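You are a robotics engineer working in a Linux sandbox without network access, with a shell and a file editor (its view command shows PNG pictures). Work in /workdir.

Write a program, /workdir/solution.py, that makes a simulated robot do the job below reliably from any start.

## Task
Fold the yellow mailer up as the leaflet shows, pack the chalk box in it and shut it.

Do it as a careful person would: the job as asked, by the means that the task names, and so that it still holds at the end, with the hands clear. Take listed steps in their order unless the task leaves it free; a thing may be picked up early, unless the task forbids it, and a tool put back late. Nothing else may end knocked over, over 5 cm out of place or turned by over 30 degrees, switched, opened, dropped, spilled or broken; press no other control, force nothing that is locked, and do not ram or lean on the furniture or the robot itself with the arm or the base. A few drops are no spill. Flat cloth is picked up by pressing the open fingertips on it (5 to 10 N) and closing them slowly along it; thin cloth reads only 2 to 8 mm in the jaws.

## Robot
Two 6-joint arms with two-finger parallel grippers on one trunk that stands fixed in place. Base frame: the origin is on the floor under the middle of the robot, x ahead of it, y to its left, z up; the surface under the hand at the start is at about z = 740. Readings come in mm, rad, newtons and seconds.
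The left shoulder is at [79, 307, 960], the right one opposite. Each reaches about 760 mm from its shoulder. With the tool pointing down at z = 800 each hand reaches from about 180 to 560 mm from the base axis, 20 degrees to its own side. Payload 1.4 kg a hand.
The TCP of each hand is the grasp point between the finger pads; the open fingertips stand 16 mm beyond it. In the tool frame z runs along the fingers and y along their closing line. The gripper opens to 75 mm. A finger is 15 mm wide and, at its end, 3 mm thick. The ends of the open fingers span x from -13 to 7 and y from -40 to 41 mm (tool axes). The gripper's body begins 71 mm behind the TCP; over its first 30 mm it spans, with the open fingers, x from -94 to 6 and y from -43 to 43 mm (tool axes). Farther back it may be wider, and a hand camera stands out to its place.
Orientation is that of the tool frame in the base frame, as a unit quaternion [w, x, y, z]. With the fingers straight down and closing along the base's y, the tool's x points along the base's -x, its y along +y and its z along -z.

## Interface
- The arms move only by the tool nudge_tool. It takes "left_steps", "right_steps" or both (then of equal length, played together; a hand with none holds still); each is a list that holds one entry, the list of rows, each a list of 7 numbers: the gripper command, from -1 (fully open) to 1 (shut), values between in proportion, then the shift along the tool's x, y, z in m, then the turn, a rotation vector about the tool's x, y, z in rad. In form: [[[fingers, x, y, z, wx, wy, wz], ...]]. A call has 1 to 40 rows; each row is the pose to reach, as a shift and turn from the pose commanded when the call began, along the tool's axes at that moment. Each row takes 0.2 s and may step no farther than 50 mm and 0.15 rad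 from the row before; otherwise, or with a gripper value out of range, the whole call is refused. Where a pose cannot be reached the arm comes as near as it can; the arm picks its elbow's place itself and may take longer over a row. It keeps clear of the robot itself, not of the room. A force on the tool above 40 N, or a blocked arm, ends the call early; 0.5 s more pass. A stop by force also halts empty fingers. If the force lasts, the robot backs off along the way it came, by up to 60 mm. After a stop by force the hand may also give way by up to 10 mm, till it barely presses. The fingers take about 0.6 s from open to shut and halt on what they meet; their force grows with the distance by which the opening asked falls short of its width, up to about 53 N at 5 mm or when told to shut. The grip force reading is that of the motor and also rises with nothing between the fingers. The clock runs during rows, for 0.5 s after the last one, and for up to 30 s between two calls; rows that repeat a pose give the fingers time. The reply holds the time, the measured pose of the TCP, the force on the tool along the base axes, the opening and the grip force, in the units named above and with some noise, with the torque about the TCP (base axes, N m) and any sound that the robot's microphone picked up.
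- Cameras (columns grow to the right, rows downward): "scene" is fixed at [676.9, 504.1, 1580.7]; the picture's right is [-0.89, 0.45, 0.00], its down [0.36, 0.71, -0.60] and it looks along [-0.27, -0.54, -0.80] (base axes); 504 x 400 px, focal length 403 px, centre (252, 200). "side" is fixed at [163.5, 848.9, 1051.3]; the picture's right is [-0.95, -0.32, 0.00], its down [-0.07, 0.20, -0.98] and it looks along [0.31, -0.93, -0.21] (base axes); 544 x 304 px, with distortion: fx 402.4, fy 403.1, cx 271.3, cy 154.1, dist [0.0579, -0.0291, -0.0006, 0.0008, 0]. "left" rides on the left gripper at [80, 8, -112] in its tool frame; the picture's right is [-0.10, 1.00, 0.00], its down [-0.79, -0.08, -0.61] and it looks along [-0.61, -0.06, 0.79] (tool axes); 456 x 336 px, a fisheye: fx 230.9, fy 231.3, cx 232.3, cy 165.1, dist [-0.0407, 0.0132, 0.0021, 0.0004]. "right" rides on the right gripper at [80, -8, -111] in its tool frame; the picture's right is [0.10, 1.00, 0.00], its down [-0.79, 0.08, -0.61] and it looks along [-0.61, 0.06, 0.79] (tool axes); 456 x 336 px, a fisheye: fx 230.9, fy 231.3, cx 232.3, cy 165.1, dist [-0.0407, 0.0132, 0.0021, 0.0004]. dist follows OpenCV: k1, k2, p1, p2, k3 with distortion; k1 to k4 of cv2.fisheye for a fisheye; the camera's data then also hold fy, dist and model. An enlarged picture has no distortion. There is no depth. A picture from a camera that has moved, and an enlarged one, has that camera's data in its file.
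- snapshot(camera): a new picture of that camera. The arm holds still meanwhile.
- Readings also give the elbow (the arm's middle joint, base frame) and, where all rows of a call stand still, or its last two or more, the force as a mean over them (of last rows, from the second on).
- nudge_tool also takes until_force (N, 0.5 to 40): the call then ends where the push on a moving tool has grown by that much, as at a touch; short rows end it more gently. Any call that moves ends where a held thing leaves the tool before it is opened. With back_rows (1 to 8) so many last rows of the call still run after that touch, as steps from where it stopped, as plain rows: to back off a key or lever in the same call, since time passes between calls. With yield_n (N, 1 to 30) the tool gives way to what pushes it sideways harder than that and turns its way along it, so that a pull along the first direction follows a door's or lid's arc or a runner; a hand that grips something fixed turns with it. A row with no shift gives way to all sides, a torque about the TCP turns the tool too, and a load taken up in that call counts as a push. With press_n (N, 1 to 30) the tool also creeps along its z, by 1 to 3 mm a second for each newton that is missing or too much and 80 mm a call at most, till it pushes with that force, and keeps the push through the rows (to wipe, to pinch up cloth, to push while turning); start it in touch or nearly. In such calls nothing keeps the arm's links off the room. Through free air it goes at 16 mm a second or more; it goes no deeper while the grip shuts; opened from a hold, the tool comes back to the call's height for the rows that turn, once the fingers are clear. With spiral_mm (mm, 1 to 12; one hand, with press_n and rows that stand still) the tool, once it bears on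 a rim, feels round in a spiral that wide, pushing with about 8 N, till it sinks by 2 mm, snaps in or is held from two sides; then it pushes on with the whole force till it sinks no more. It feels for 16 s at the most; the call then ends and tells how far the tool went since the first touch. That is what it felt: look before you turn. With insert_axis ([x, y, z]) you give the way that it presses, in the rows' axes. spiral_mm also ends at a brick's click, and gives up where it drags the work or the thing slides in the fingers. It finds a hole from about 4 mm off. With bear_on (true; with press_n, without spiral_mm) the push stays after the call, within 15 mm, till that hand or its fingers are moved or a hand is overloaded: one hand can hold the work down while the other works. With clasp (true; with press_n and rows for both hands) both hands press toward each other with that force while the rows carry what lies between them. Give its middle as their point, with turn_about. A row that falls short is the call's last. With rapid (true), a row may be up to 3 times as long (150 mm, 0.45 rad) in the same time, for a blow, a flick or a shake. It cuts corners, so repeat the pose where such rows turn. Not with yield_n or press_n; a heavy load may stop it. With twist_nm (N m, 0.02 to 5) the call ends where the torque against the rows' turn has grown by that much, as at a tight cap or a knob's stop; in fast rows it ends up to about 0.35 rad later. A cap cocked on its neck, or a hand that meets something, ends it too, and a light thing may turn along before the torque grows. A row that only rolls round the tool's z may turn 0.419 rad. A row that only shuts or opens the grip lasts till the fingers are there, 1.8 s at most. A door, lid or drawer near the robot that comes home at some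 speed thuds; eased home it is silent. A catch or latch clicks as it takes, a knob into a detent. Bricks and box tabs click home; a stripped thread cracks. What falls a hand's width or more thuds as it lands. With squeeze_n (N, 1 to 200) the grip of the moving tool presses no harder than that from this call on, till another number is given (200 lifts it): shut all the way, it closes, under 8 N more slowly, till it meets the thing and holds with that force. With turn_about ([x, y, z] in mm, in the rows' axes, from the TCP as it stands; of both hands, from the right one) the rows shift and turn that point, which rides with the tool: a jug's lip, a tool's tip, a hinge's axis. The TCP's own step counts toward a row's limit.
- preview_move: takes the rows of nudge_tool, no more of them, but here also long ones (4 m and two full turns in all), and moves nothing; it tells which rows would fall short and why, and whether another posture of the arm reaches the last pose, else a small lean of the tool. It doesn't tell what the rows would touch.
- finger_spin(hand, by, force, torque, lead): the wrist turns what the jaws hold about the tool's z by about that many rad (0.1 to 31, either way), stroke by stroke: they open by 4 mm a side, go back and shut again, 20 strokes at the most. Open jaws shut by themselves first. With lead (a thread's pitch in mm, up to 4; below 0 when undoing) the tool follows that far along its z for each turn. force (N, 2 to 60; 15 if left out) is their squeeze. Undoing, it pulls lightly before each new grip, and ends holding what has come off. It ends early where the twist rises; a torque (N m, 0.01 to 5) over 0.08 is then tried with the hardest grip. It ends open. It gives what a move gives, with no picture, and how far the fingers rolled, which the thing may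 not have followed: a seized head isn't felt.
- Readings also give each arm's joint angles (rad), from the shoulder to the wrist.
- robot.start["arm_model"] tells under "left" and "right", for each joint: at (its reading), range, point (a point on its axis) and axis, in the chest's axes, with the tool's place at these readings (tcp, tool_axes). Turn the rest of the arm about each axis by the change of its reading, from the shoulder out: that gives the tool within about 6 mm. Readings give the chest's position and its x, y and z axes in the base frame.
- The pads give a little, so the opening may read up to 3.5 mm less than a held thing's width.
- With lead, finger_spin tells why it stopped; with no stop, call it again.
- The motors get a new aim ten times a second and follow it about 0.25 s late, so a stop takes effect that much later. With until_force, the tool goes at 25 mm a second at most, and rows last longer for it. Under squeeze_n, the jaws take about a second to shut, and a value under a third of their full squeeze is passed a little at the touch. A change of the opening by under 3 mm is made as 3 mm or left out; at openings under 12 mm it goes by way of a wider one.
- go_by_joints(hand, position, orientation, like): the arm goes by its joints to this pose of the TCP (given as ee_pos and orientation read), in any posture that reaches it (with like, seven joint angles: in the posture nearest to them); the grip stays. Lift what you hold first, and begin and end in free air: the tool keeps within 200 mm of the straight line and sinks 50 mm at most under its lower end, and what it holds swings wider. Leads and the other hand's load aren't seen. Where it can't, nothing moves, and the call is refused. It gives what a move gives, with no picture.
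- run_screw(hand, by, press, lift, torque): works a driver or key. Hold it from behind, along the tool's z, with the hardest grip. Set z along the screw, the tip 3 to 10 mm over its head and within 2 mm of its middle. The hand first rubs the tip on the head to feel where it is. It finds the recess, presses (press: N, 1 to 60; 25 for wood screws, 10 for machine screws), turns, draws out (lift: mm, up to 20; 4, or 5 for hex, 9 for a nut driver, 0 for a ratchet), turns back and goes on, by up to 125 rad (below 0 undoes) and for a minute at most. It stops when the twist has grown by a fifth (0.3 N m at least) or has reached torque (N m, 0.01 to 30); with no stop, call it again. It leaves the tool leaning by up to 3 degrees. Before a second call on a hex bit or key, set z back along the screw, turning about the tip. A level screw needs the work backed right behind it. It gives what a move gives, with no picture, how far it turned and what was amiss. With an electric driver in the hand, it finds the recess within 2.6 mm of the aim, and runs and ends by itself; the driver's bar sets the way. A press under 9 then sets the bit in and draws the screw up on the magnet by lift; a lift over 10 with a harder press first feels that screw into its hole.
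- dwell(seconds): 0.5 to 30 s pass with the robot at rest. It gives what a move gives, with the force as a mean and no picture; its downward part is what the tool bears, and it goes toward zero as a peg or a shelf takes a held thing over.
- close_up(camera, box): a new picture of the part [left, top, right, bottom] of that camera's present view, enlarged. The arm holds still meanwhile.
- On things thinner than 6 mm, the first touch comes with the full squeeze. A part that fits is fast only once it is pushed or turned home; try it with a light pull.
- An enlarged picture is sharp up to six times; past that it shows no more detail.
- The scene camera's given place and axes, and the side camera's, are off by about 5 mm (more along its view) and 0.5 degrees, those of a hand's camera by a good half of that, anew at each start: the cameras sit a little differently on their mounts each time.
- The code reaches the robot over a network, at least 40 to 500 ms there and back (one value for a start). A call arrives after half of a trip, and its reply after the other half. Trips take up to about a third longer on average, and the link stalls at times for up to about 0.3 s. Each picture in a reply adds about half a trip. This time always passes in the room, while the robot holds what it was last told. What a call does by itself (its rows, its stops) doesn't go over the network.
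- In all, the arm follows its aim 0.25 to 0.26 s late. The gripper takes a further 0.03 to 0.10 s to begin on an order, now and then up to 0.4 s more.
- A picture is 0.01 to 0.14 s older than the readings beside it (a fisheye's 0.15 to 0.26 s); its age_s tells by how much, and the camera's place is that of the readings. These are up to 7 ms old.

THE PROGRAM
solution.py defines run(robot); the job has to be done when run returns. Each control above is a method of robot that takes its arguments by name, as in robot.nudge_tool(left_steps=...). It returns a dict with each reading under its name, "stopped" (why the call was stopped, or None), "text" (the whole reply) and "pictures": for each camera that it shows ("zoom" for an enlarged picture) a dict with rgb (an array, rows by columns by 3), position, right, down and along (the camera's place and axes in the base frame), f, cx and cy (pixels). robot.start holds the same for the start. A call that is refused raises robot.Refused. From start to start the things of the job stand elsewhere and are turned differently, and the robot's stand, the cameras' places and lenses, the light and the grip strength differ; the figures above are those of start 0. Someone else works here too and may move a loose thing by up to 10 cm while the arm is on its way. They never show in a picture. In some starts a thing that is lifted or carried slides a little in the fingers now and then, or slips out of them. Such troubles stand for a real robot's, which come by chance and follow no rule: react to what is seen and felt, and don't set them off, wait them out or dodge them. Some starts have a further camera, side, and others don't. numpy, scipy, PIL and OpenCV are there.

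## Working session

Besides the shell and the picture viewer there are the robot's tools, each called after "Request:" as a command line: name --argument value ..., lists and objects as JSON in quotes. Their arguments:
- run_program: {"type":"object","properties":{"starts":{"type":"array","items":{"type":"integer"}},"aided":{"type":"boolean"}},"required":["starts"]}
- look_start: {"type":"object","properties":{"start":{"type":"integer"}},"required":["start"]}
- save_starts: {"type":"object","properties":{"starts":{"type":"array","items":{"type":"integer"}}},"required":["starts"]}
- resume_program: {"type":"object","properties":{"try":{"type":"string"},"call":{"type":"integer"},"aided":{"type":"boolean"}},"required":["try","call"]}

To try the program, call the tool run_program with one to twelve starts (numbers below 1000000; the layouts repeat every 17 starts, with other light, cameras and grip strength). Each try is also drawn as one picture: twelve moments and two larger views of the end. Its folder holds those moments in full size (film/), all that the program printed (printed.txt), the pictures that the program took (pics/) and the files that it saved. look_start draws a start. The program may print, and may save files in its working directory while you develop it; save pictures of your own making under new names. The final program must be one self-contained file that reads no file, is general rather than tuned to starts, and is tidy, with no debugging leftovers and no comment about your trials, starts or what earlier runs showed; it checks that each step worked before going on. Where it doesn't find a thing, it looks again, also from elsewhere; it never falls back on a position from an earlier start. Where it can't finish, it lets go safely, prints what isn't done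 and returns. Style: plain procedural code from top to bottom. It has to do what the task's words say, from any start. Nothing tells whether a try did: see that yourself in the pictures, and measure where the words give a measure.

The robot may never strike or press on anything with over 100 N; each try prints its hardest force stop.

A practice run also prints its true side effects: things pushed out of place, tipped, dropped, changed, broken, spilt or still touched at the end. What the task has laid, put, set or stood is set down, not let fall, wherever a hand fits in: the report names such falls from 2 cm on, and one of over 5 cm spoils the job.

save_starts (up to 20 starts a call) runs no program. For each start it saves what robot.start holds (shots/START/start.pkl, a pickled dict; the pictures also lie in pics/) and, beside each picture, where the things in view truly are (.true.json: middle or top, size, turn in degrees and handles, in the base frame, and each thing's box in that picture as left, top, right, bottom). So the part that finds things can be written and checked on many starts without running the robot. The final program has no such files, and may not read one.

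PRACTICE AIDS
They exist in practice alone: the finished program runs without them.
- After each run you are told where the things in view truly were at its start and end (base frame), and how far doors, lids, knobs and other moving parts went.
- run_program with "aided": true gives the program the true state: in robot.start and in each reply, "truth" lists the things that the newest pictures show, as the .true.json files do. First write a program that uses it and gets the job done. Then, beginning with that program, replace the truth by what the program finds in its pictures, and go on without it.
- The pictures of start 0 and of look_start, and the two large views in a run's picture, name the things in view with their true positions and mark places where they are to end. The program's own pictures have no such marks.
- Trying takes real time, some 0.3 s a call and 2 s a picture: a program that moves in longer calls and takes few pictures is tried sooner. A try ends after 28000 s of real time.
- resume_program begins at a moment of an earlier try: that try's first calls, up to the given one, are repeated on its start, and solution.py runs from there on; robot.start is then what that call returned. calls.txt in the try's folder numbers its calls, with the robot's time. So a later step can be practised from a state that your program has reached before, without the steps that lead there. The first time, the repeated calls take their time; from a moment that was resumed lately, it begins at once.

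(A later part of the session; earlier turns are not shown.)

```bash
cd /workdir && ls && wc -l p/*.py src/*.py && cat mk.sh
```

```text
body.py
c1.py
cal1.py
cal2.py
crop.py
d1.py
d2.py
d3.py
dry.py
geo.py
h1.py
kq.py
kq2.py
lay.py
lg.sh
lg2.sh
lib.py
lib2.py
locks
m.png
mk.sh
mont.py
o1.py
p
pics
reach.py
rect.py
rect2.py
runs
shots
solution.py
src
src_ctx7_backup
start0
t1.py
t2.py
tab.py
top.py
  121 p/01_geom.py
  300 p/02_arm.py
   83 p/03_model.py
  201 p/04_vision.py
  114 p/05_calib.py
   63 p/06_look.py
   69 p/07_chalk.py
   12 p/99_run.py
   87 p/dev.py
   13 p/t1.py
   99 src/arm0.py
  175 src/arm1.py
   96 src/base0.py
   41 src/coll.py
   25 src/e1.py
   27 src/e2.py
    6 src/e3.py
   47 src/model0.py
   24 src/old_pinch.py
   51 src/st1.py
   43 src/st2.py
   29 src/st3.py
   25 src/st4.py
   94 src/st5.py
 1845 total
cd /workdir; cat p/[0-9]*.py p/dev.py > lib2.py; cat lib2.py p/${1:-t1}.py > solution.py; python3 -c "import ast;ast.parse(open('solution.py').read())"; date
```

```bash
cd /workdir && cat p/01_geom.py p/02_arm.py
```

```text
"""Fold the mailer, pack the chalk box in it and shut it.

Lengths are in mm and angles in degrees; poses are 4 x 4 matrices in the base frame.
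The mailer's frame sits in the middle of its floor: x toward the lid, y to the left, z up.
Card springs back, so every crease is bent well past the angle at which it is to stay.
"""
import re
from types import SimpleNamespace

import cv2
import numpy as np
from scipy.optimize import least_squares
from scipy.spatial.transform import Rotation

TABLE = 740.0
HANDS = ('left', 'right')
SIDE = {'left': 1, 'right': -1}
OTHER = {'left': 'right', 'right': 'left'}
UP = np.array([0.0, 0.0, 1.0])
BASE = np.eye(4)

S = SimpleNamespace()  # what is known at present about the robot, the mailer and the chalk box


class Setback(Exception):
    """A step did not go as it should."""


def need(ok, trouble):
    if not ok:
        raise Setback(trouble)


# ---------------------------------------------------------------- geometry

def cosd(a):
    return np.cos(np.radians(a))


def sind(a):
    return np.sin(np.radians(a))


def unit(v):
    v = np.asarray(v, float)
    return v / np.maximum(np.linalg.norm(v, axis=-1, keepdims=True), 1e-9)


def steps(start, end, size):
    """Even steps of at most this size after start, up to end."""
    return np.linspace(start, end, max(1, int(np.ceil(abs(end - start) / size))) + 1)[1:]


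def rotv(vector):
    return cv2.Rodrigues(np.asarray(vector, float))[0]


def rotvec(R):
    return Rotation.from_matrix(R).as_rotvec()


def rot(axis, angle):
    return rotv(unit(axis) * np.radians(angle))


def rx(angle):
    return rot([1, 0, 0], angle)


def ry(angle):
    return rot([0, 1, 0], angle)


def rz(angle):
    return rot([0, 0, 1], angle)


def pose(p=(0, 0, 0), R=np.eye(3)):
    T = np.eye(4)
    T[:3, :3], T[:3, 3] = R, p
    return T


def inv(T):
    return pose(-T[:3, :3].T @ T[:3, 3], T[:3, :3].T)


def place(T, points):
    return np.asarray(points, float) @ T[:3, :3].T + T[:3, 3]


def about(point, R):
    return pose(point - R @ point, R)


def shifted(T, x=0, y=0, z=0):
    return pose([x, y, z]) @ T


def mix(A, B, t):
    return pose(A[:3, 3] + t * (B[:3, 3] - A[:3, 3]), A[:3, :3] @ rotv(t * rotvec(A[:3, :3].T @ B[:3, :3])))


def gap(A, B):
    """Distance (mm) and turn (rad) between two poses."""
    return np.linalg.norm(A[:3, 3] - B[:3, 3]), np.linalg.norm(rotvec(A[:3, :3].T @ B[:3, :3]))


def on_table(x, y, heading):
    return pose([x, y, TABLE], rz(heading))


def heading_of(T):
    return np.degrees(np.arctan2(T[1, 0], T[0, 0]))


def from_axes(p, axes):
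    U, _, Vt = np.linalg.svd(np.array(axes).T)
    return pose(p, U @ Vt)


# ---------------------------------------------------------------- the arms

JOINTS = [0, 1, 3, 4, 5, 6]  # the readings that belong to real joints
CHEST = np.array([0.0, 0.0, 960.0])
STIFFNESS = np.array([80, 80, 80, 10, 10, 10.0])  # of the motors, N m / rad
SAG = np.array([0, 0.05, 0.09, 0.5, 0.8, 0])  # of the gears, which the readings miss, degrees / N m
FRICTION = np.array([0.5, 0.7, 0.7, 0.35, 0.12, 0.1])  # N m
MASSES = (1.47, 0.98, 0.47, 0.4, 0.65)  # of the links, kg
# An arm's errors: joint offsets, camera shift and turn, sag, shoulder shift and turn.
USUAL_ERRORS = np.r_[np.zeros(12), SAG, np.zeros(6)]
ERROR_SPREAD = np.r_[[2.5] * 6, [3] * 3, [0.4] * 3, 0.01, 0.04, 0.06, 0.25, 0.5, 0.3, [5] * 3, [0.6] * 3]

DOWN = np.diag([-1.0, 1.0, -1.0])
TIP = np.array([0, 0, 16.0])
WRIST = np.array([-44, 0, -166.0])
HOME = {h: pose([300, 330 * SIDE[h], 980], DOWN) for h in HANDS}


def fingertip(y):
    return np.array([0, y, 16.0])


def shoulder(h):
    return np.array([79, 307 * SIDE[h], 960.0])


def chain(h, q):
    """The tool's pose, and each joint's axis and a point on it."""
    model, T, axes, points = S.arm_model[h], np.eye(4), [], []
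    for i in JOINTS:
        axis, point = unit(model['axis'][i]), model['point'][i] + CHEST
        axes.append(T[:3, :3] @ axis)
        points.append(place(T, point))
        T = T @ about(point, rotv(axis * (q[i] - model['at'][i])))
    return T @ from_axes(model['tcp'] + CHEST, model['tool_axes']), np.array(axes), np.array(points)


def fk(h, q):
    return chain(h, q)[0]


def angle_about(axis, a, b):
    a, b = a - axis * (a @ axis), b - axis * (b @ axis)
    return np.arctan2(axis @ np.cross(a, b), a @ b)


def ik(h, T):
    """The joint angles for a pose, and how far (rad) they stay from their limits: below 0 it is out of reach."""
    model = S.arm_model[h]
    rest, axes, points = S.rest_chain[h]
    wrist = points[5] + axes[5] * ((points[4] - points[5]) @ axes[5])
    across, motion = axes[1], T @ inv(rest)
    swivel = angle_about(axes[0], np.cross(across, UP), place(motion, wrist) - points[0])
    motion = about(points[0], rotv(-swivel * axes[0])) @ motion
    pointing = motion[:3, :3] @ axes[5]
    level = np.cross(across, axes[4])
    level *= np.sign(level @ axes[5])
    sideways = pointing @ across
    yaw = angle_about(axes[4], axes[5], across * sideways + level * np.sqrt(max(0, 1 - sideways ** 2)))
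    pitch = angle_about(across, level, pointing)
    roll = rotvec((rotv(across * pitch) @ rotv(axes[4] * yaw)).T @ motion[:3, :3]) @ axes[5]
    spans = [place(motion, wrist) - rotv(across * pitch) @ (wrist - points[3]) - points[1],
             points[2] - points[1], points[3] - points[2]]
    reach, upper, fore = (v - across * (v @ across) for v in spans)
    cosine = (reach @ reach - upper @ upper - fore @ fore) / (2 * np.linalg.norm(upper) * np.linalg.norm(fore))
    bend = angle_about(across, upper, fore)
    elbow = np.sign(bend) * np.arccos(np.clip(cosine, -1, 1)) - bend
    lift = angle_about(across, upper + rotv(across * elbow) @ fore, reach)
    q = np.array(model['at'], float)
    q[JOINTS] += [swivel, lift, elbow, pitch - lift - elbow, yaw, roll]
    q[6] = (q[6] + np.pi) % (2 * np.pi) - np.pi
    low, high = np.array(model['range'])[JOINTS].T
    return q, -abs(cosine) if abs(cosine) > 1 else np.minimum(q[JOINTS] - low, high - q[JOINTS]).min()


def joint_torques(h, q, force, moment):
    """What a force (N) and moment (N m) at the TCP come to in each joint."""
    T, axes, points = chain(h, q)
    return np.cross(axes, T[:3, 3] - points) @ force / 1000 + axes @ moment


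def weight_torques(h, q):
    T, axes, points = chain(h, q)
    centres = [*(points[1:5] + points[2:6]) / 2, place(T, [-40, 0, -85])]
    torques = np.zeros(6)
    for k, (centre, mass) in enumerate(zip(centres, MASSES), 2):
        torques[:k] -= 9.81 * mass / 1000 * np.cross(axes[:k], centre - points[:k])[:, 2]
    return torques


def bent(h, q, by, errors):
    """The true pose of the tool where the motors read q and the joints are off by these degrees."""
    q = np.array(q, float)
    q[JOINTS] += np.radians(by)
    return about(shoulder(h) - 40 * UP, rotv(np.radians(errors[21:]))) @ pose(errors[18:21]) @ fk(h, q)


def correction(h, q, load=0):
    """What turns the pose that is read into the true one."""
    errors = S.errors[h]
    return bent(h, q, errors[:6] + errors[12:18] * weight_torques(h, q) + SAG * load, errors) @ inv(fk(h, q))


def read_pose(h):
    w, x, y, z = S.reading[h + '_orientation']
    return pose(S.reading[h + '_ee_pos'], Rotation.from_quat([x, y, z, w]).as_matrix())


def hand(h):
    """Where the hand truly is."""
    q = S.reading[h + '_joint angles']
    torques = joint_torques(h, q, S.reading[h + '_ft_force'], S.reading[h + '_torque'])
    return correction(h, q, torques - np.clip(torques, -FRICTION, FRICTION)) @ read_pose(h)


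def opening(h):
    return S.reading[h + '_opening']


def as_read(h, T):
    """The pose to command for the hand to be truly at T."""
    asked = T
    for _ in range(2):
        asked = inv(correction(h, ik(h, asked)[0])) @ T
    return asked


def slack(h, T):
    return ik(h, as_read(h, T))[1]


def loaded(h, T, force, at=None, moment=(0, 0, 0)):
    """The pose to aim at so that the soft arm, standing at T, pushes with this force (at the fingertips)."""
    at = place(T, TIP) if at is None else at
    q = ik(h, as_read(h, T))[0]
    torques = joint_torques(h, q, force, np.cross(at - T[:3, 3], force) / 1000 + moment)
    beyond = q.copy()
    beyond[JOINTS] += torques * (1 / STIFFNESS + np.radians(SAG))
    return fk(h, beyond) @ inv(fk(h, q)) @ T


def aim(h, frame, p, yaw=0, out=0, near=0, point=TIP):
    """The pose that puts a point of the tool at p, leaning outward and toward the front.

    It is written for the left hand and mirrored for the right one.
    """
    R = rx(-out) @ ry(-near) @ rz(yaw) @ DOWN
    return mirrored(h, frame, pose(p - R @ point, R))


def mirrored(h, frame, T):
    flip = np.diag([1, SIDE[h], 1, 1.0])
    return frame @ flip @ T @ flip


def leaning(frame, p, yaw=0, lean=0, toward=0, point=TIP):
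    """The pose that puts a point of the tool at p, leaning toward a heading of the frame."""
    R = rot([-sind(toward), cosd(toward), 0], lean) @ rz(yaw) @ DOWN
    return frame @ pose(p - R @ point, R)


def aloft(h, T, height):
    """A pose over T's fingertips: upright, or leaning toward the shoulder as far as the wrist needs."""
    p = np.r_[place(T, TIP)[:2], TABLE + height]
    upright = rotv(unit(np.cross(T[:3, 2], -UP)) * np.arccos(np.clip(-T[2, 2], -1, 1))) @ T[:3, :3]
    for lean in range(0, 60, 8):
        R = rot(np.cross(UP, shoulder(h) - p), lean) @ upright
        if ik(h, pose(p - R @ TIP, R))[1] > 0.2:
            break
    return pose(p - R @ TIP, R)


def sweep_to(h, T):
    """Waypoints from the present aim to T by even turns of the joints, which never leave their range."""
    start, end = ik(h, S.aim[h])[0], ik(h, as_read(h, T))[0]
    between = [start + t * (end - start) for t in (0.25, 0.5, 0.75)]
    return [correction(h, q) @ fk(h, q) for q in between] + [T]


# ---------------------------------------------------------------- moving

def rows_between(A, B, step, turn):
    distance, angle = gap(A, B)
    return int(max(distance / step, angle / turn)) + 1


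def move(paths=None, grips=None, step=30, turn=0.13, hold=1, **options):
    """Take the hands through their poses together. Openings are one for the whole move, or one for each pose."""
    paths, grips = paths or {}, grips or {}
    poses, widths = {}, {}
    for h in {**paths, **grips}:
        path = paths.get(h, [])
        poses[h] = [S.aim[h]] + [as_read(h, T) for T in ([path] if isinstance(path, np.ndarray) else path)]
        need(all(ik(h, T)[1] > -0.2 for T in poses[h][1:]), f'the {h} hand cannot reach its place')
        width = grips.get(h, S.grip[h])
        widths[h] = [S.grip[h], *width] if np.ndim(width) else [width]
    count = max(2, *map(len, poses.values()))
    for series in (*poses.values(), *widths.values()):
        series += [series[-1]] * (count - len(series))
    rows = {h: [] for h in poses}
    for i in range(1, count):
        n = max(rows_between(P[i - 1], P[i], step, turn) for P in poses.values())
        for h in rows:
            rows[h] += [(mix(*poses[h][i - 1:i + 1], k / n), np.interp(k, [0, n], widths[h][i - 1:i + 1]))
                        for k in range(1, n + 1)]
    play({h: rows[h] + rows[h][-1:] * hold for h in rows}, **options)


def play(rows, carrying=False, **options):
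    """Send the rows. A crease that springs out of the fingers stops the robot; then the rest is sent again."""
    while any(rows.values()):
        lists = {}
        for h in rows:
            changes = [(inv(S.aim[h]) @ T, np.clip(1 - width / 37.5, -1, 1)) for T, width in rows[h][:40]]
            lists[h + '_steps'] = [[np.r_[grip, D[:3, 3] / 1000, rotvec(D[:3, :3])].tolist() for D, grip in changes]]
        reply = S.robot.nudge_tool(**lists, **options)
        stopped = reply['stopped']
        row = re.search(r'row (\d+)', stopped or '')
        done = int(row[1]) if row else len(changes)
        for h in rows:
            S.aim[h], S.grip[h] = rows[h][done - 1]
        rows, wanted = {h: rows[h][done:] for h in rows}, dict(S.aim)
        take_reading(reply)
        if stopped:
            need('left the' in stopped and not carrying, 'the arm was stopped: ' + stopped)
            rest = max(map(len, rows.values()))
            n = max(rows_between(S.aim[h], wanted[h], 30, 0.13) for h in HANDS)
            rows = {h: [(mix(S.aim[h], wanted[h], k / n), S.grip[h]) for k in range(1, n + 1)]
                    + rows.get(h, [(wanted[h], S.grip[h])] * rest) for h in HANDS}


def take_reading(reply):
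    S.reading = reply
    S.clicks += str(reply.get('heard', '')).count('click')
    for h in HANDS:
        if reply['stopped'] or any(key.startswith(h + ' hand') for key in reply):
            S.aim[h] = read_pose(h)
            S.adrift.add(h)


def wait(seconds):
    take_reading(S.robot.dwell(seconds=seconds))


def regain_aim(h):
    """After a stop the commanded pose is known only roughly; in free air it is set afresh."""
    if h in S.adrift:
        x, y, z, w = Rotation.from_matrix(S.aim[h][:3, :3]).as_quat().tolist()
        S.adrift.remove(h)
        take_reading(S.robot.go_by_joints(hand=h, position=S.aim[h][:3, 3].tolist(), orientation=[w, x, y, z],
                                          like=list(S.reading[h + '_joint angles'])))


def travel(goals, grips=None, hold=0, **options):
    """Go through free air."""
    for h in goals:
        regain_aim(h)
    move({h: sweep_to(h, T) for h, T in goals.items()}, grips, step=45, turn=0.145, hold=hold, **options)


def park(*hands):
    away = {h: HOME[h] for h in hands if gap(S.aim[h], HOME[h])[0] > 40}
    if away:
        travel(away)


def settle(h, T, point=TIP, axes=(1, 1, 1), tolerance=0.8, tries=2):
    """Bring a point of the tool to its place at T; gives the shift that this took."""
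    shift = np.zeros(3)
    for _ in range(tries):
        error = (place(T, point) - place(hand(h), point)) * axes
        if np.linalg.norm(error) < tolerance:
            break
        shift += error
        move({h: pose(shift) @ T})
    return pose(shift)


def trace(stages, fixes=None, limit=22):
    """Go through stages of {hand: (pose, force)}, making up after each for how far the soft arms fell short."""
    fixes = fixes or {h: np.zeros(6) for h in stages[0]}
    for stage in stages:
        aims = {h: loaded(h, T, force) for h, (T, force) in stage.items()}
        move({h: pose(fixes[h][:3]) @ about(place(T, TIP), rotv(fixes[h][3:])) @ T for h, T in aims.items()},
             step=9, turn=0.12, hold=0)
        for h, (T, _) in stage.items():
            now, fix = hand(h), fixes[h]
            fix += 0.7 * np.r_[place(T, TIP) - place(now, TIP), rotvec(T[:3, :3] @ now[:3, :3].T)]
            fix[:3] *= limit / max(limit, np.linalg.norm(fix[:3]))
            fix[3:] *= limit / max(limit, 200 * np.linalg.norm(fix[3:]))
        note('trace', *stage, level=2)  #dev
    return fixes


def bear_down(h, T, force, shift):
    """Touch lightly first, so that the fingertips do not skid, and then press."""
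    move({h: shift @ loaded(h, T, -2 * UP)}, step=6)
    move({h: [shift @ loaded(h, T, -share * force * UP) for share in (0.15, 0.3, 1)]}, step=12)
```

```bash
cd /workdir && cat p/03_model.py p/04_vision.py
```

```text
# ---------------------------------------------------------------- the mailer's panels

CARD = 1.6  # thickness
CHALK = np.array([100.0, 52.0, 24.0])


def make_panel(parent, hinge, axis, outline):
    """A panel as it lies in the flat blank, with points along its rim and over its face."""
    outline = np.array(outline, float)
    turning = np.sign(cv2.contourArea(outline.astype('f4'), True))
    rim, outward = [], []
    for a, b in zip(outline, np.roll(outline, -1, 0)):
        n = int(round(np.linalg.norm(b - a) / 5))
        rim += [[*(a + (b - a) * (k + 0.5) / n), CARD / 2] for k in range(n)]
        outward += [turning * unit([b[1] - a[1], a[0] - b[0], 0])] * n
    corner = outline.min(0) - 2
    mask = np.zeros(np.ceil(2 * (outline.max(0) + 2 - corner)).astype(int)[::-1], 'u1')
    cv2.fillPoly(mask, [np.round(2 * (outline - corner)).astype('i4')], 1)
    rows, columns = np.nonzero(mask[20::40, 20::40])
    face = np.c_[corner + 10 + 20 * np.c_[columns, rows], np.full(len(rows), CARD / 2)]
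    return SimpleNamespace(parent=parent, hinge=np.array([*hinge, CARD / 2]), axis=np.array([*axis, 0.0]),
                           rim=np.array(rim), outward=np.array(outward), face=face, corner=corner, mask=mask)


def make_panels():
    def whole(half):
        return half + [(x, -y) for x, y in half[::-1]]

    notch = [(-107.2, 10.5), (-101.8, 9.1), (-98, 5.2), (-96.7, 0)]
    flap = [(217.6, 82.6), (241, 82.6), (249.6, 80.9), (256.9, 76), (261.8, 68.7), (263.5, 60)]
    ear = np.array([(57.8, 93.3), (58.5, 140.6), (62.2, 143.8), (90.2, 143.8), (104.3, 118.8), (106.2, 93.3)])
    outer = np.array([(-56, 95.6), (-56, 147.2), (56, 147.2), (56, 95.6)])
    top = np.array([(-53.3, 147.2), (-53.2, 152.6), (53.2, 152.6), (53.3, 147.2)])
    inner = [(53.2, 152.6), (50.6, 201.2), (39.5, 201.2), (38, 202.8), (21.5, 202.8), (20, 201.2)]
    inner = np.array(inner + [(-x, y) for x, y in inner[::-1]])
    wing = np.array([(110, 87.2), (112, 96), (117.3, 104.7), (124, 111.3), (132, 117.5), (156, 130.1),
                     (196.6, 130.1), (212, 87.2)])
    panels = {
        'floor': make_panel(None, (0, 0), (1, 0), whole([(-56, 95.6), (56, 95.6)])),
        'front': make_panel('floor', (-56, 0), (0, 1), whole([(-56, 93.1), (-107.2, 93.1)] + notch)),
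        'back': make_panel('floor', (56, 0), (0, -1), whole([(56, 93.1), (107.9, 93.1)])),
        'lid': make_panel('back', (107.9, 0), (0, -1), whole([(107.9, 87.2), (217.6, 87.2)])),
        'flap': make_panel('lid', (217.6, 0), (0, -1), whole(flap)),
    }
    for side, s in SIDE.items():
        for name, parent, y, outline in (('front ear', 'front', 93.3, ear * [-1, 1]), ('back ear', 'back', 93.3, ear),
                                         ('outer', 'floor', 95.6, outer), ('top', side + ' outer', 147.7, top),
                                         ('inner', side + ' top', 152.6, inner), ('wing', 'lid', 87.4, wing)):
            panels[f'{side} {name}'] = make_panel(parent, (0, y * s), (s, 0), outline * [1, s])
    return panels


PANELS = make_panels()
FLAT = {name: 0.0 for name in PANELS if name != 'floor'}


def panel_frames(mailer, angles):
    """For each panel, the motion that takes it from the flat blank to its place."""
    frames = {'floor': mailer}
    for name, angle in angles.items():
        panel = PANELS[name]
        frames[name] = frames[panel.parent] @ about(panel.hinge, rotv(panel.axis * np.radians(angle)))
    return frames


def on_panel(name, points):
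    panel = PANELS[name]
    cells = np.round(2 * (points[..., :2] - panel.corner)).astype(int)
    return panel.mask[np.clip(cells[..., 1], 0, panel.mask.shape[0] - 1),
                      np.clip(cells[..., 0], 0, panel.mask.shape[1] - 1)] > 0


def first_hit(frames, eye, points):
    """Along the rays from the eye through the points: how far beyond each the card is met, and its normal there."""
    share, normals = np.full(len(points), 99.0), np.zeros(points.shape)
    for name, frame in frames.items():
        origin, rays = place(inv(frame), eye), (points - eye) @ frame[:3, :3]
        t = np.clip((CARD / 2 - origin[2]) / (rays[:, 2] + 1e-9), -1, 99)
        hit = (t > 0) & (t < share) & on_panel(name, origin + t[:, None] * rays)
        share[hit], normals[hit] = t[hit], frame[:3, 2] * np.sign(origin[2])
    return (share - 1) * np.linalg.norm(points - eye, axis=1), normals


# ---------------------------------------------------------------- pictures

def project(view, points, camera=None):
    """Pixels of points of the base frame, and whether they lie in the picture."""
    lens = view.lens
    x, y, z = np.moveaxis(place(inv(view.pose if camera is None else camera), points), -1, 0)
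    if lens.get('model') == 'fisheye':
        radius = np.hypot(x, y) + 1e-9
        angle = np.arctan2(radius, z)
        scale, ahead = angle * np.polyval([*lens['dist'][::-1], 1], angle ** 2) / radius, angle < 1.0
    else:
        scale, ahead = 1 / np.maximum(z, 20), z > 20
    u = lens['cx'] - 0.5 + lens['f'] * x * scale
    v = lens['cy'] - 0.5 + lens.get('fy', lens['f']) * y * scale
    height, width = lens['rgb'].shape[:2]
    return np.stack([u, v], -1), ahead & (u > 2) & (u < width - 3) & (v > 2) & (v < height - 3)


def sample(image, pixels):
    return cv2.remap(image, pixels.astype('f4'), None, cv2.INTER_LINEAR)


def block(xs, ys, zs):
    return np.stack(np.meshgrid(*(np.linspace(*span, 4) for span in (xs, ys, zs))), -1).reshape(-1, 3)


def hand_parts(width):
    """Convex pieces of a gripper in its tool frame: fingers, body, wrist and camera."""
    profile = ((16, -7, 4), (0, -21, 6), (-20, -39, 12), (-42, -73, 20), (-58, -98, 24))
    finger = np.array([(x, width / 2 + y, z) for z, far, thick in profile for x in (7, far) for y in (-1, thick)])
    half = max(45, width / 2 + 26)
    return [finger, finger * [1, -1, 1], block((-102, 8), (-half, half), (-86, -56)),
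            block((-78, -10), (-34, 34), (-200, -84)), block((-10, 104), (-24, 24), (-137, -102))]


def hidden_by_arms(view):
    mask = np.zeros(view.lens['rgb'].shape[:2], 'u1')
    for h in HANDS:
        parts = [place(hand(h), part) for part in hand_parts(opening(h))]
        if h == view.camera:
            parts = parts[:4]
        else:
            q = S.reading[h + '_joint angles']
            joints = place(correction(h, q), chain(h, q)[2])
            ball = 42 * unit(block(*[(-1, 1)] * 3))
            parts += [np.vstack([a + ball, (a + b) / 2 + ball, b + ball]) for a, b in zip(joints[:-1], joints[1:])]
        for part in parts:
            pixels, inside = project(view, part)
            if inside.any() or place(inv(view.pose), part)[:, 2].min() > 20:
                cv2.fillConvexPoly(mask, cv2.convexHull(np.clip(pixels, -9999, 9999).astype('i4')), 1)
    return cv2.dilate(mask, np.ones((5, 5))) > 0


def camera_pose(view):
    """Where the camera of a view truly stood, by the errors found so far."""
    if view.camera == 'scene':
        return S.scene_error @ view.given
    errors = S.errors[view.camera]
    return correction(view.camera, view.q) @ view.given @ pose(errors[6:9], rotv(np.radians(errors[9:12])))


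def make_view(camera, lens):
    """A picture with its colours sorted: card is 1 on yellow, -1 off it, and 0 where an arm hides the scene."""
    view = SimpleNamespace(camera=camera, lens=lens, q=S.reading.get(camera + '_joint angles'),
                           given=from_axes(lens['position'], [lens['right'], lens['down'], lens['along']]))
    view.pose = camera_pose(view)
    red, green, blue = cv2.split(cv2.GaussianBlur(lens['rgb'].astype('f4'), (0, 0), 0.8))
    clear = (~hidden_by_arms(view)).astype('f4')
    yellow = (np.minimum(red, green) - blue > 0.28 * (red + 8)) & (green < red)
    view.card = np.where(yellow, clear, -clear)
    view.green = np.where((green > 1.3 * red + 2) & (green > 1.12 * blue), clear, -clear)
    view.yellowness, view.light = (red + green) / 2 - blue, np.log(red + green + 20)
    return view


def hand_view(h):
    return make_view(h, S.robot.snapshot(camera=h)['pictures'][h])


def scene_view(middle, radius):
    """An enlarged picture from the fixed camera of what lies round a point."""
    (u, v), _ = project(S.scene, middle)
    height, width = S.scene.card.shape
    half = min(0.5, radius * S.scene.lens['f'] / np.linalg.norm(middle - S.scene.pose[:3, 3]) / height)
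    u, v = np.clip(u / width, half, 1 - half), np.clip(v / height, half, 1 - half)
    box = [int(width * (u - half)), int(height * (v - half)), int(width * (u + half)), int(height * (v + half))]
    return make_view('scene', S.robot.close_up(camera='scene', box=box)['pictures']['zoom'])


# ---------------------------------------------------------------- fitting the panels to the pictures

RIM = {key: np.vstack([getattr(panel, key) for panel in PANELS.values()]) for key in ('rim', 'outward')}
RIM_PANEL = np.repeat(np.arange(len(PANELS)), [len(panel.rim) for panel in PANELS.values()])


def carry(frames, panels, points):
    """Points of the flat blank, each moved with its own panel."""
    T = np.array(list(frames.values()))[panels]
    return np.einsum('nij,nj->ni', T[:, :3, :3], points) + T[:, :3, 3]


def find_edges(view, frames, reach, camera=None):
    """Pair the rim points that should show in a view with the edges found within reach (mm) of them.

    A rim shows either against the room (outline) or against card that is lit differently.
    """
    eye = (view.pose if camera is None else camera)[:3, 3]
    points = carry(frames, RIM_PANEL, RIM['rim'])
    outward = carry(frames, RIM_PANEL, RIM['rim'] + RIM['outward']) - points
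    normal = carry(frames, RIM_PANEL, RIM['rim'] + UP) - points
    along = np.cross(normal, outward)
    across = unit(np.cross(along, points - eye))
    across *= np.sign((across * outward).sum(1))[:, None]
    face = CARD / 2 * np.sign((across * normal).sum(1))[:, None]
    edge = points + face * normal
    pixels, shown = project(view, edge, camera)
    shown &= first_hit(frames, eye, points - 1.5 * outward)[0] > -3
    behind, behind_normal = first_hit(frames, eye, edge + 3 * across)
    outline = (behind > 999) & (first_hit(frames, eye, edge + 6 * across)[0] > 999)
    facing = normal * np.sign(((eye - points) * normal).sum(1))[:, None]
    shown &= outline | (behind < 999) & ((behind_normal * facing).sum(1) < 0.85)
    shown &= (across * outward).sum(1) > 0.15

    tangent = unit(project(view, edge + along, camera)[0] - pixels)
    direction = np.c_[tangent[:, 1], -tangent[:, 0]]
    scale = ((project(view, edge + across, camera)[0] - pixels) * direction).sum(1)
    direction, scale = direction * np.sign(scale)[:, None], np.abs(scale)
    half = int(2 * reach * np.median(scale)) + 7
    offsets = np.arange(-half, half + 1) / 2
    lines = pixels[:, None] + offsets[:, None] * direction[:, None]
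    card, yellowness, light = (sample(image, lines) for image in (view.card, view.yellowness, view.light))
    shown &= np.abs(card[:, half - 4]) + np.abs(card[:, half + 4]) > 1.2

    inner, outer, offsets = card[:, :-10], card[:, 10:], offsets[5:-5]
    drop = (yellowness[:, 3:-7] - yellowness[:, 7:-3]) / (np.abs(yellowness[:, :-10]) + 10)
    shade = np.abs(light[:, 3:-7] - light[:, 7:-3])
    strength = np.where(outline[:, None], drop, 2 * shade)
    fitting = (inner > 0.5) & (outer * np.where(outline, -1, 1)[:, None] > 0.5) & (strength > 0.12)
    peaks = fitting[:, 1:-1] & (strength[:, 1:-1] >= strength[:, :-2]) & (strength[:, 1:-1] >= strength[:, 2:])
    best = (peaks * strength[:, 1:-1] / (1 + (2 * offsets[1:-1] / offsets[-1]) ** 2)).argmax(1) + 1
    a, b, c = (strength[np.arange(len(best)), best + k] for k in (-1, 0, 1))
    offset = offsets[best] + np.clip((a - c) / (4 * (a - 2 * b + c) - 1e-6), -0.3, 0.3)
    found = shown & peaks.any(1)
    weight = np.where(outline, 1, 0.5)
    return SimpleNamespace(panels=RIM_PANEL[found], points=(RIM['rim'] + face * UP)[found],
                           pixels=(pixels + offset[:, None] * direction)[found],
                           gauge=(direction * (weight / (scale + 1e-6))[:, None])[found],
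                           found=weight[found].sum(), missed=(weight ** 2)[shown & ~found].sum())


def edge_errors(view, frames, edges, camera=None):
    """By how many mm the rim points miss their edges."""
    return ((project(view, carry(frames, edges.panels, edges.points), camera)[0] - edges.pixels) * edges.gauge).sum(1)


def soften(errors, scale):
    """Errors whose squares grow only slowly beyond scale, so that wrong pairs do little harm."""
    return np.sign(errors) * np.sqrt(np.log1p((errors / scale) ** 2))


def search_mailer(views, angles, around, span, turn, step=12):
    """The place within span (mm) and turn of around at which the most of the mailer lies on yellow."""
    frames = panel_frames(BASE, angles)
    points = np.vstack([place(frames[name], panel.face) for name, panel in PANELS.items()])
    grid = np.arange(-(span // step), span // step + 1) * step
    spots = around[:3, 3] + np.array([(x, y, 0) for x in grid for y in grid])
    best = -np.inf, around
    for heading in heading_of(around) + np.linspace(-turn, turn, 2 * int(turn / 6) + 1):
        score = 0
        for view in views:
            pixels, inside = project(view, spots[:, None] + points @ rz(heading).T)
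            score = score + (sample(view.card, pixels) * inside).mean(1)
        if score.max() > best[0]:
            best = score.max(), pose(spots[score.argmax()], rz(heading))
    return best[1], best[0]


def fit_mailer(views, mailer, angles, doubts, reaches):
    """Refine the mailer's place, and those angles for which a doubt (degrees) is given."""
    def unpack(x):
        changed = {name: angles[name] + change for name, change in zip(doubts, x[3:])}
        return mailer @ pose([x[0], x[1], 0], rz(x[2] / 2)), {**angles, **changed}

    def errors(x):
        frames = panel_frames(*unpack(x))
        misses = np.concatenate([edge_errors(view, frames, found) for view, found in zip(views, edges)])
        return np.r_[soften(misses, max(1, reach / 4)), 2 * x / spread]

    x, spread = np.zeros(3 + len(doubts)), np.array([20, 20, 20, *doubts.values()])
    for reach in reaches:
        edges = [find_edges(view, panel_frames(*unpack(x)), reach) for view in views]
        x = least_squares(errors, x, max_nfev=6, x_scale=3.0).x
    return unpack(x)


def support(views, mailer, angles, reach=2):
    """How many of the expected edges are found, and how many are missed."""
    edges = [find_edges(view, panel_frames(mailer, angles), reach) for view in views]
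    return sum(found.found for found in edges), sum(found.missed for found in edges)
```

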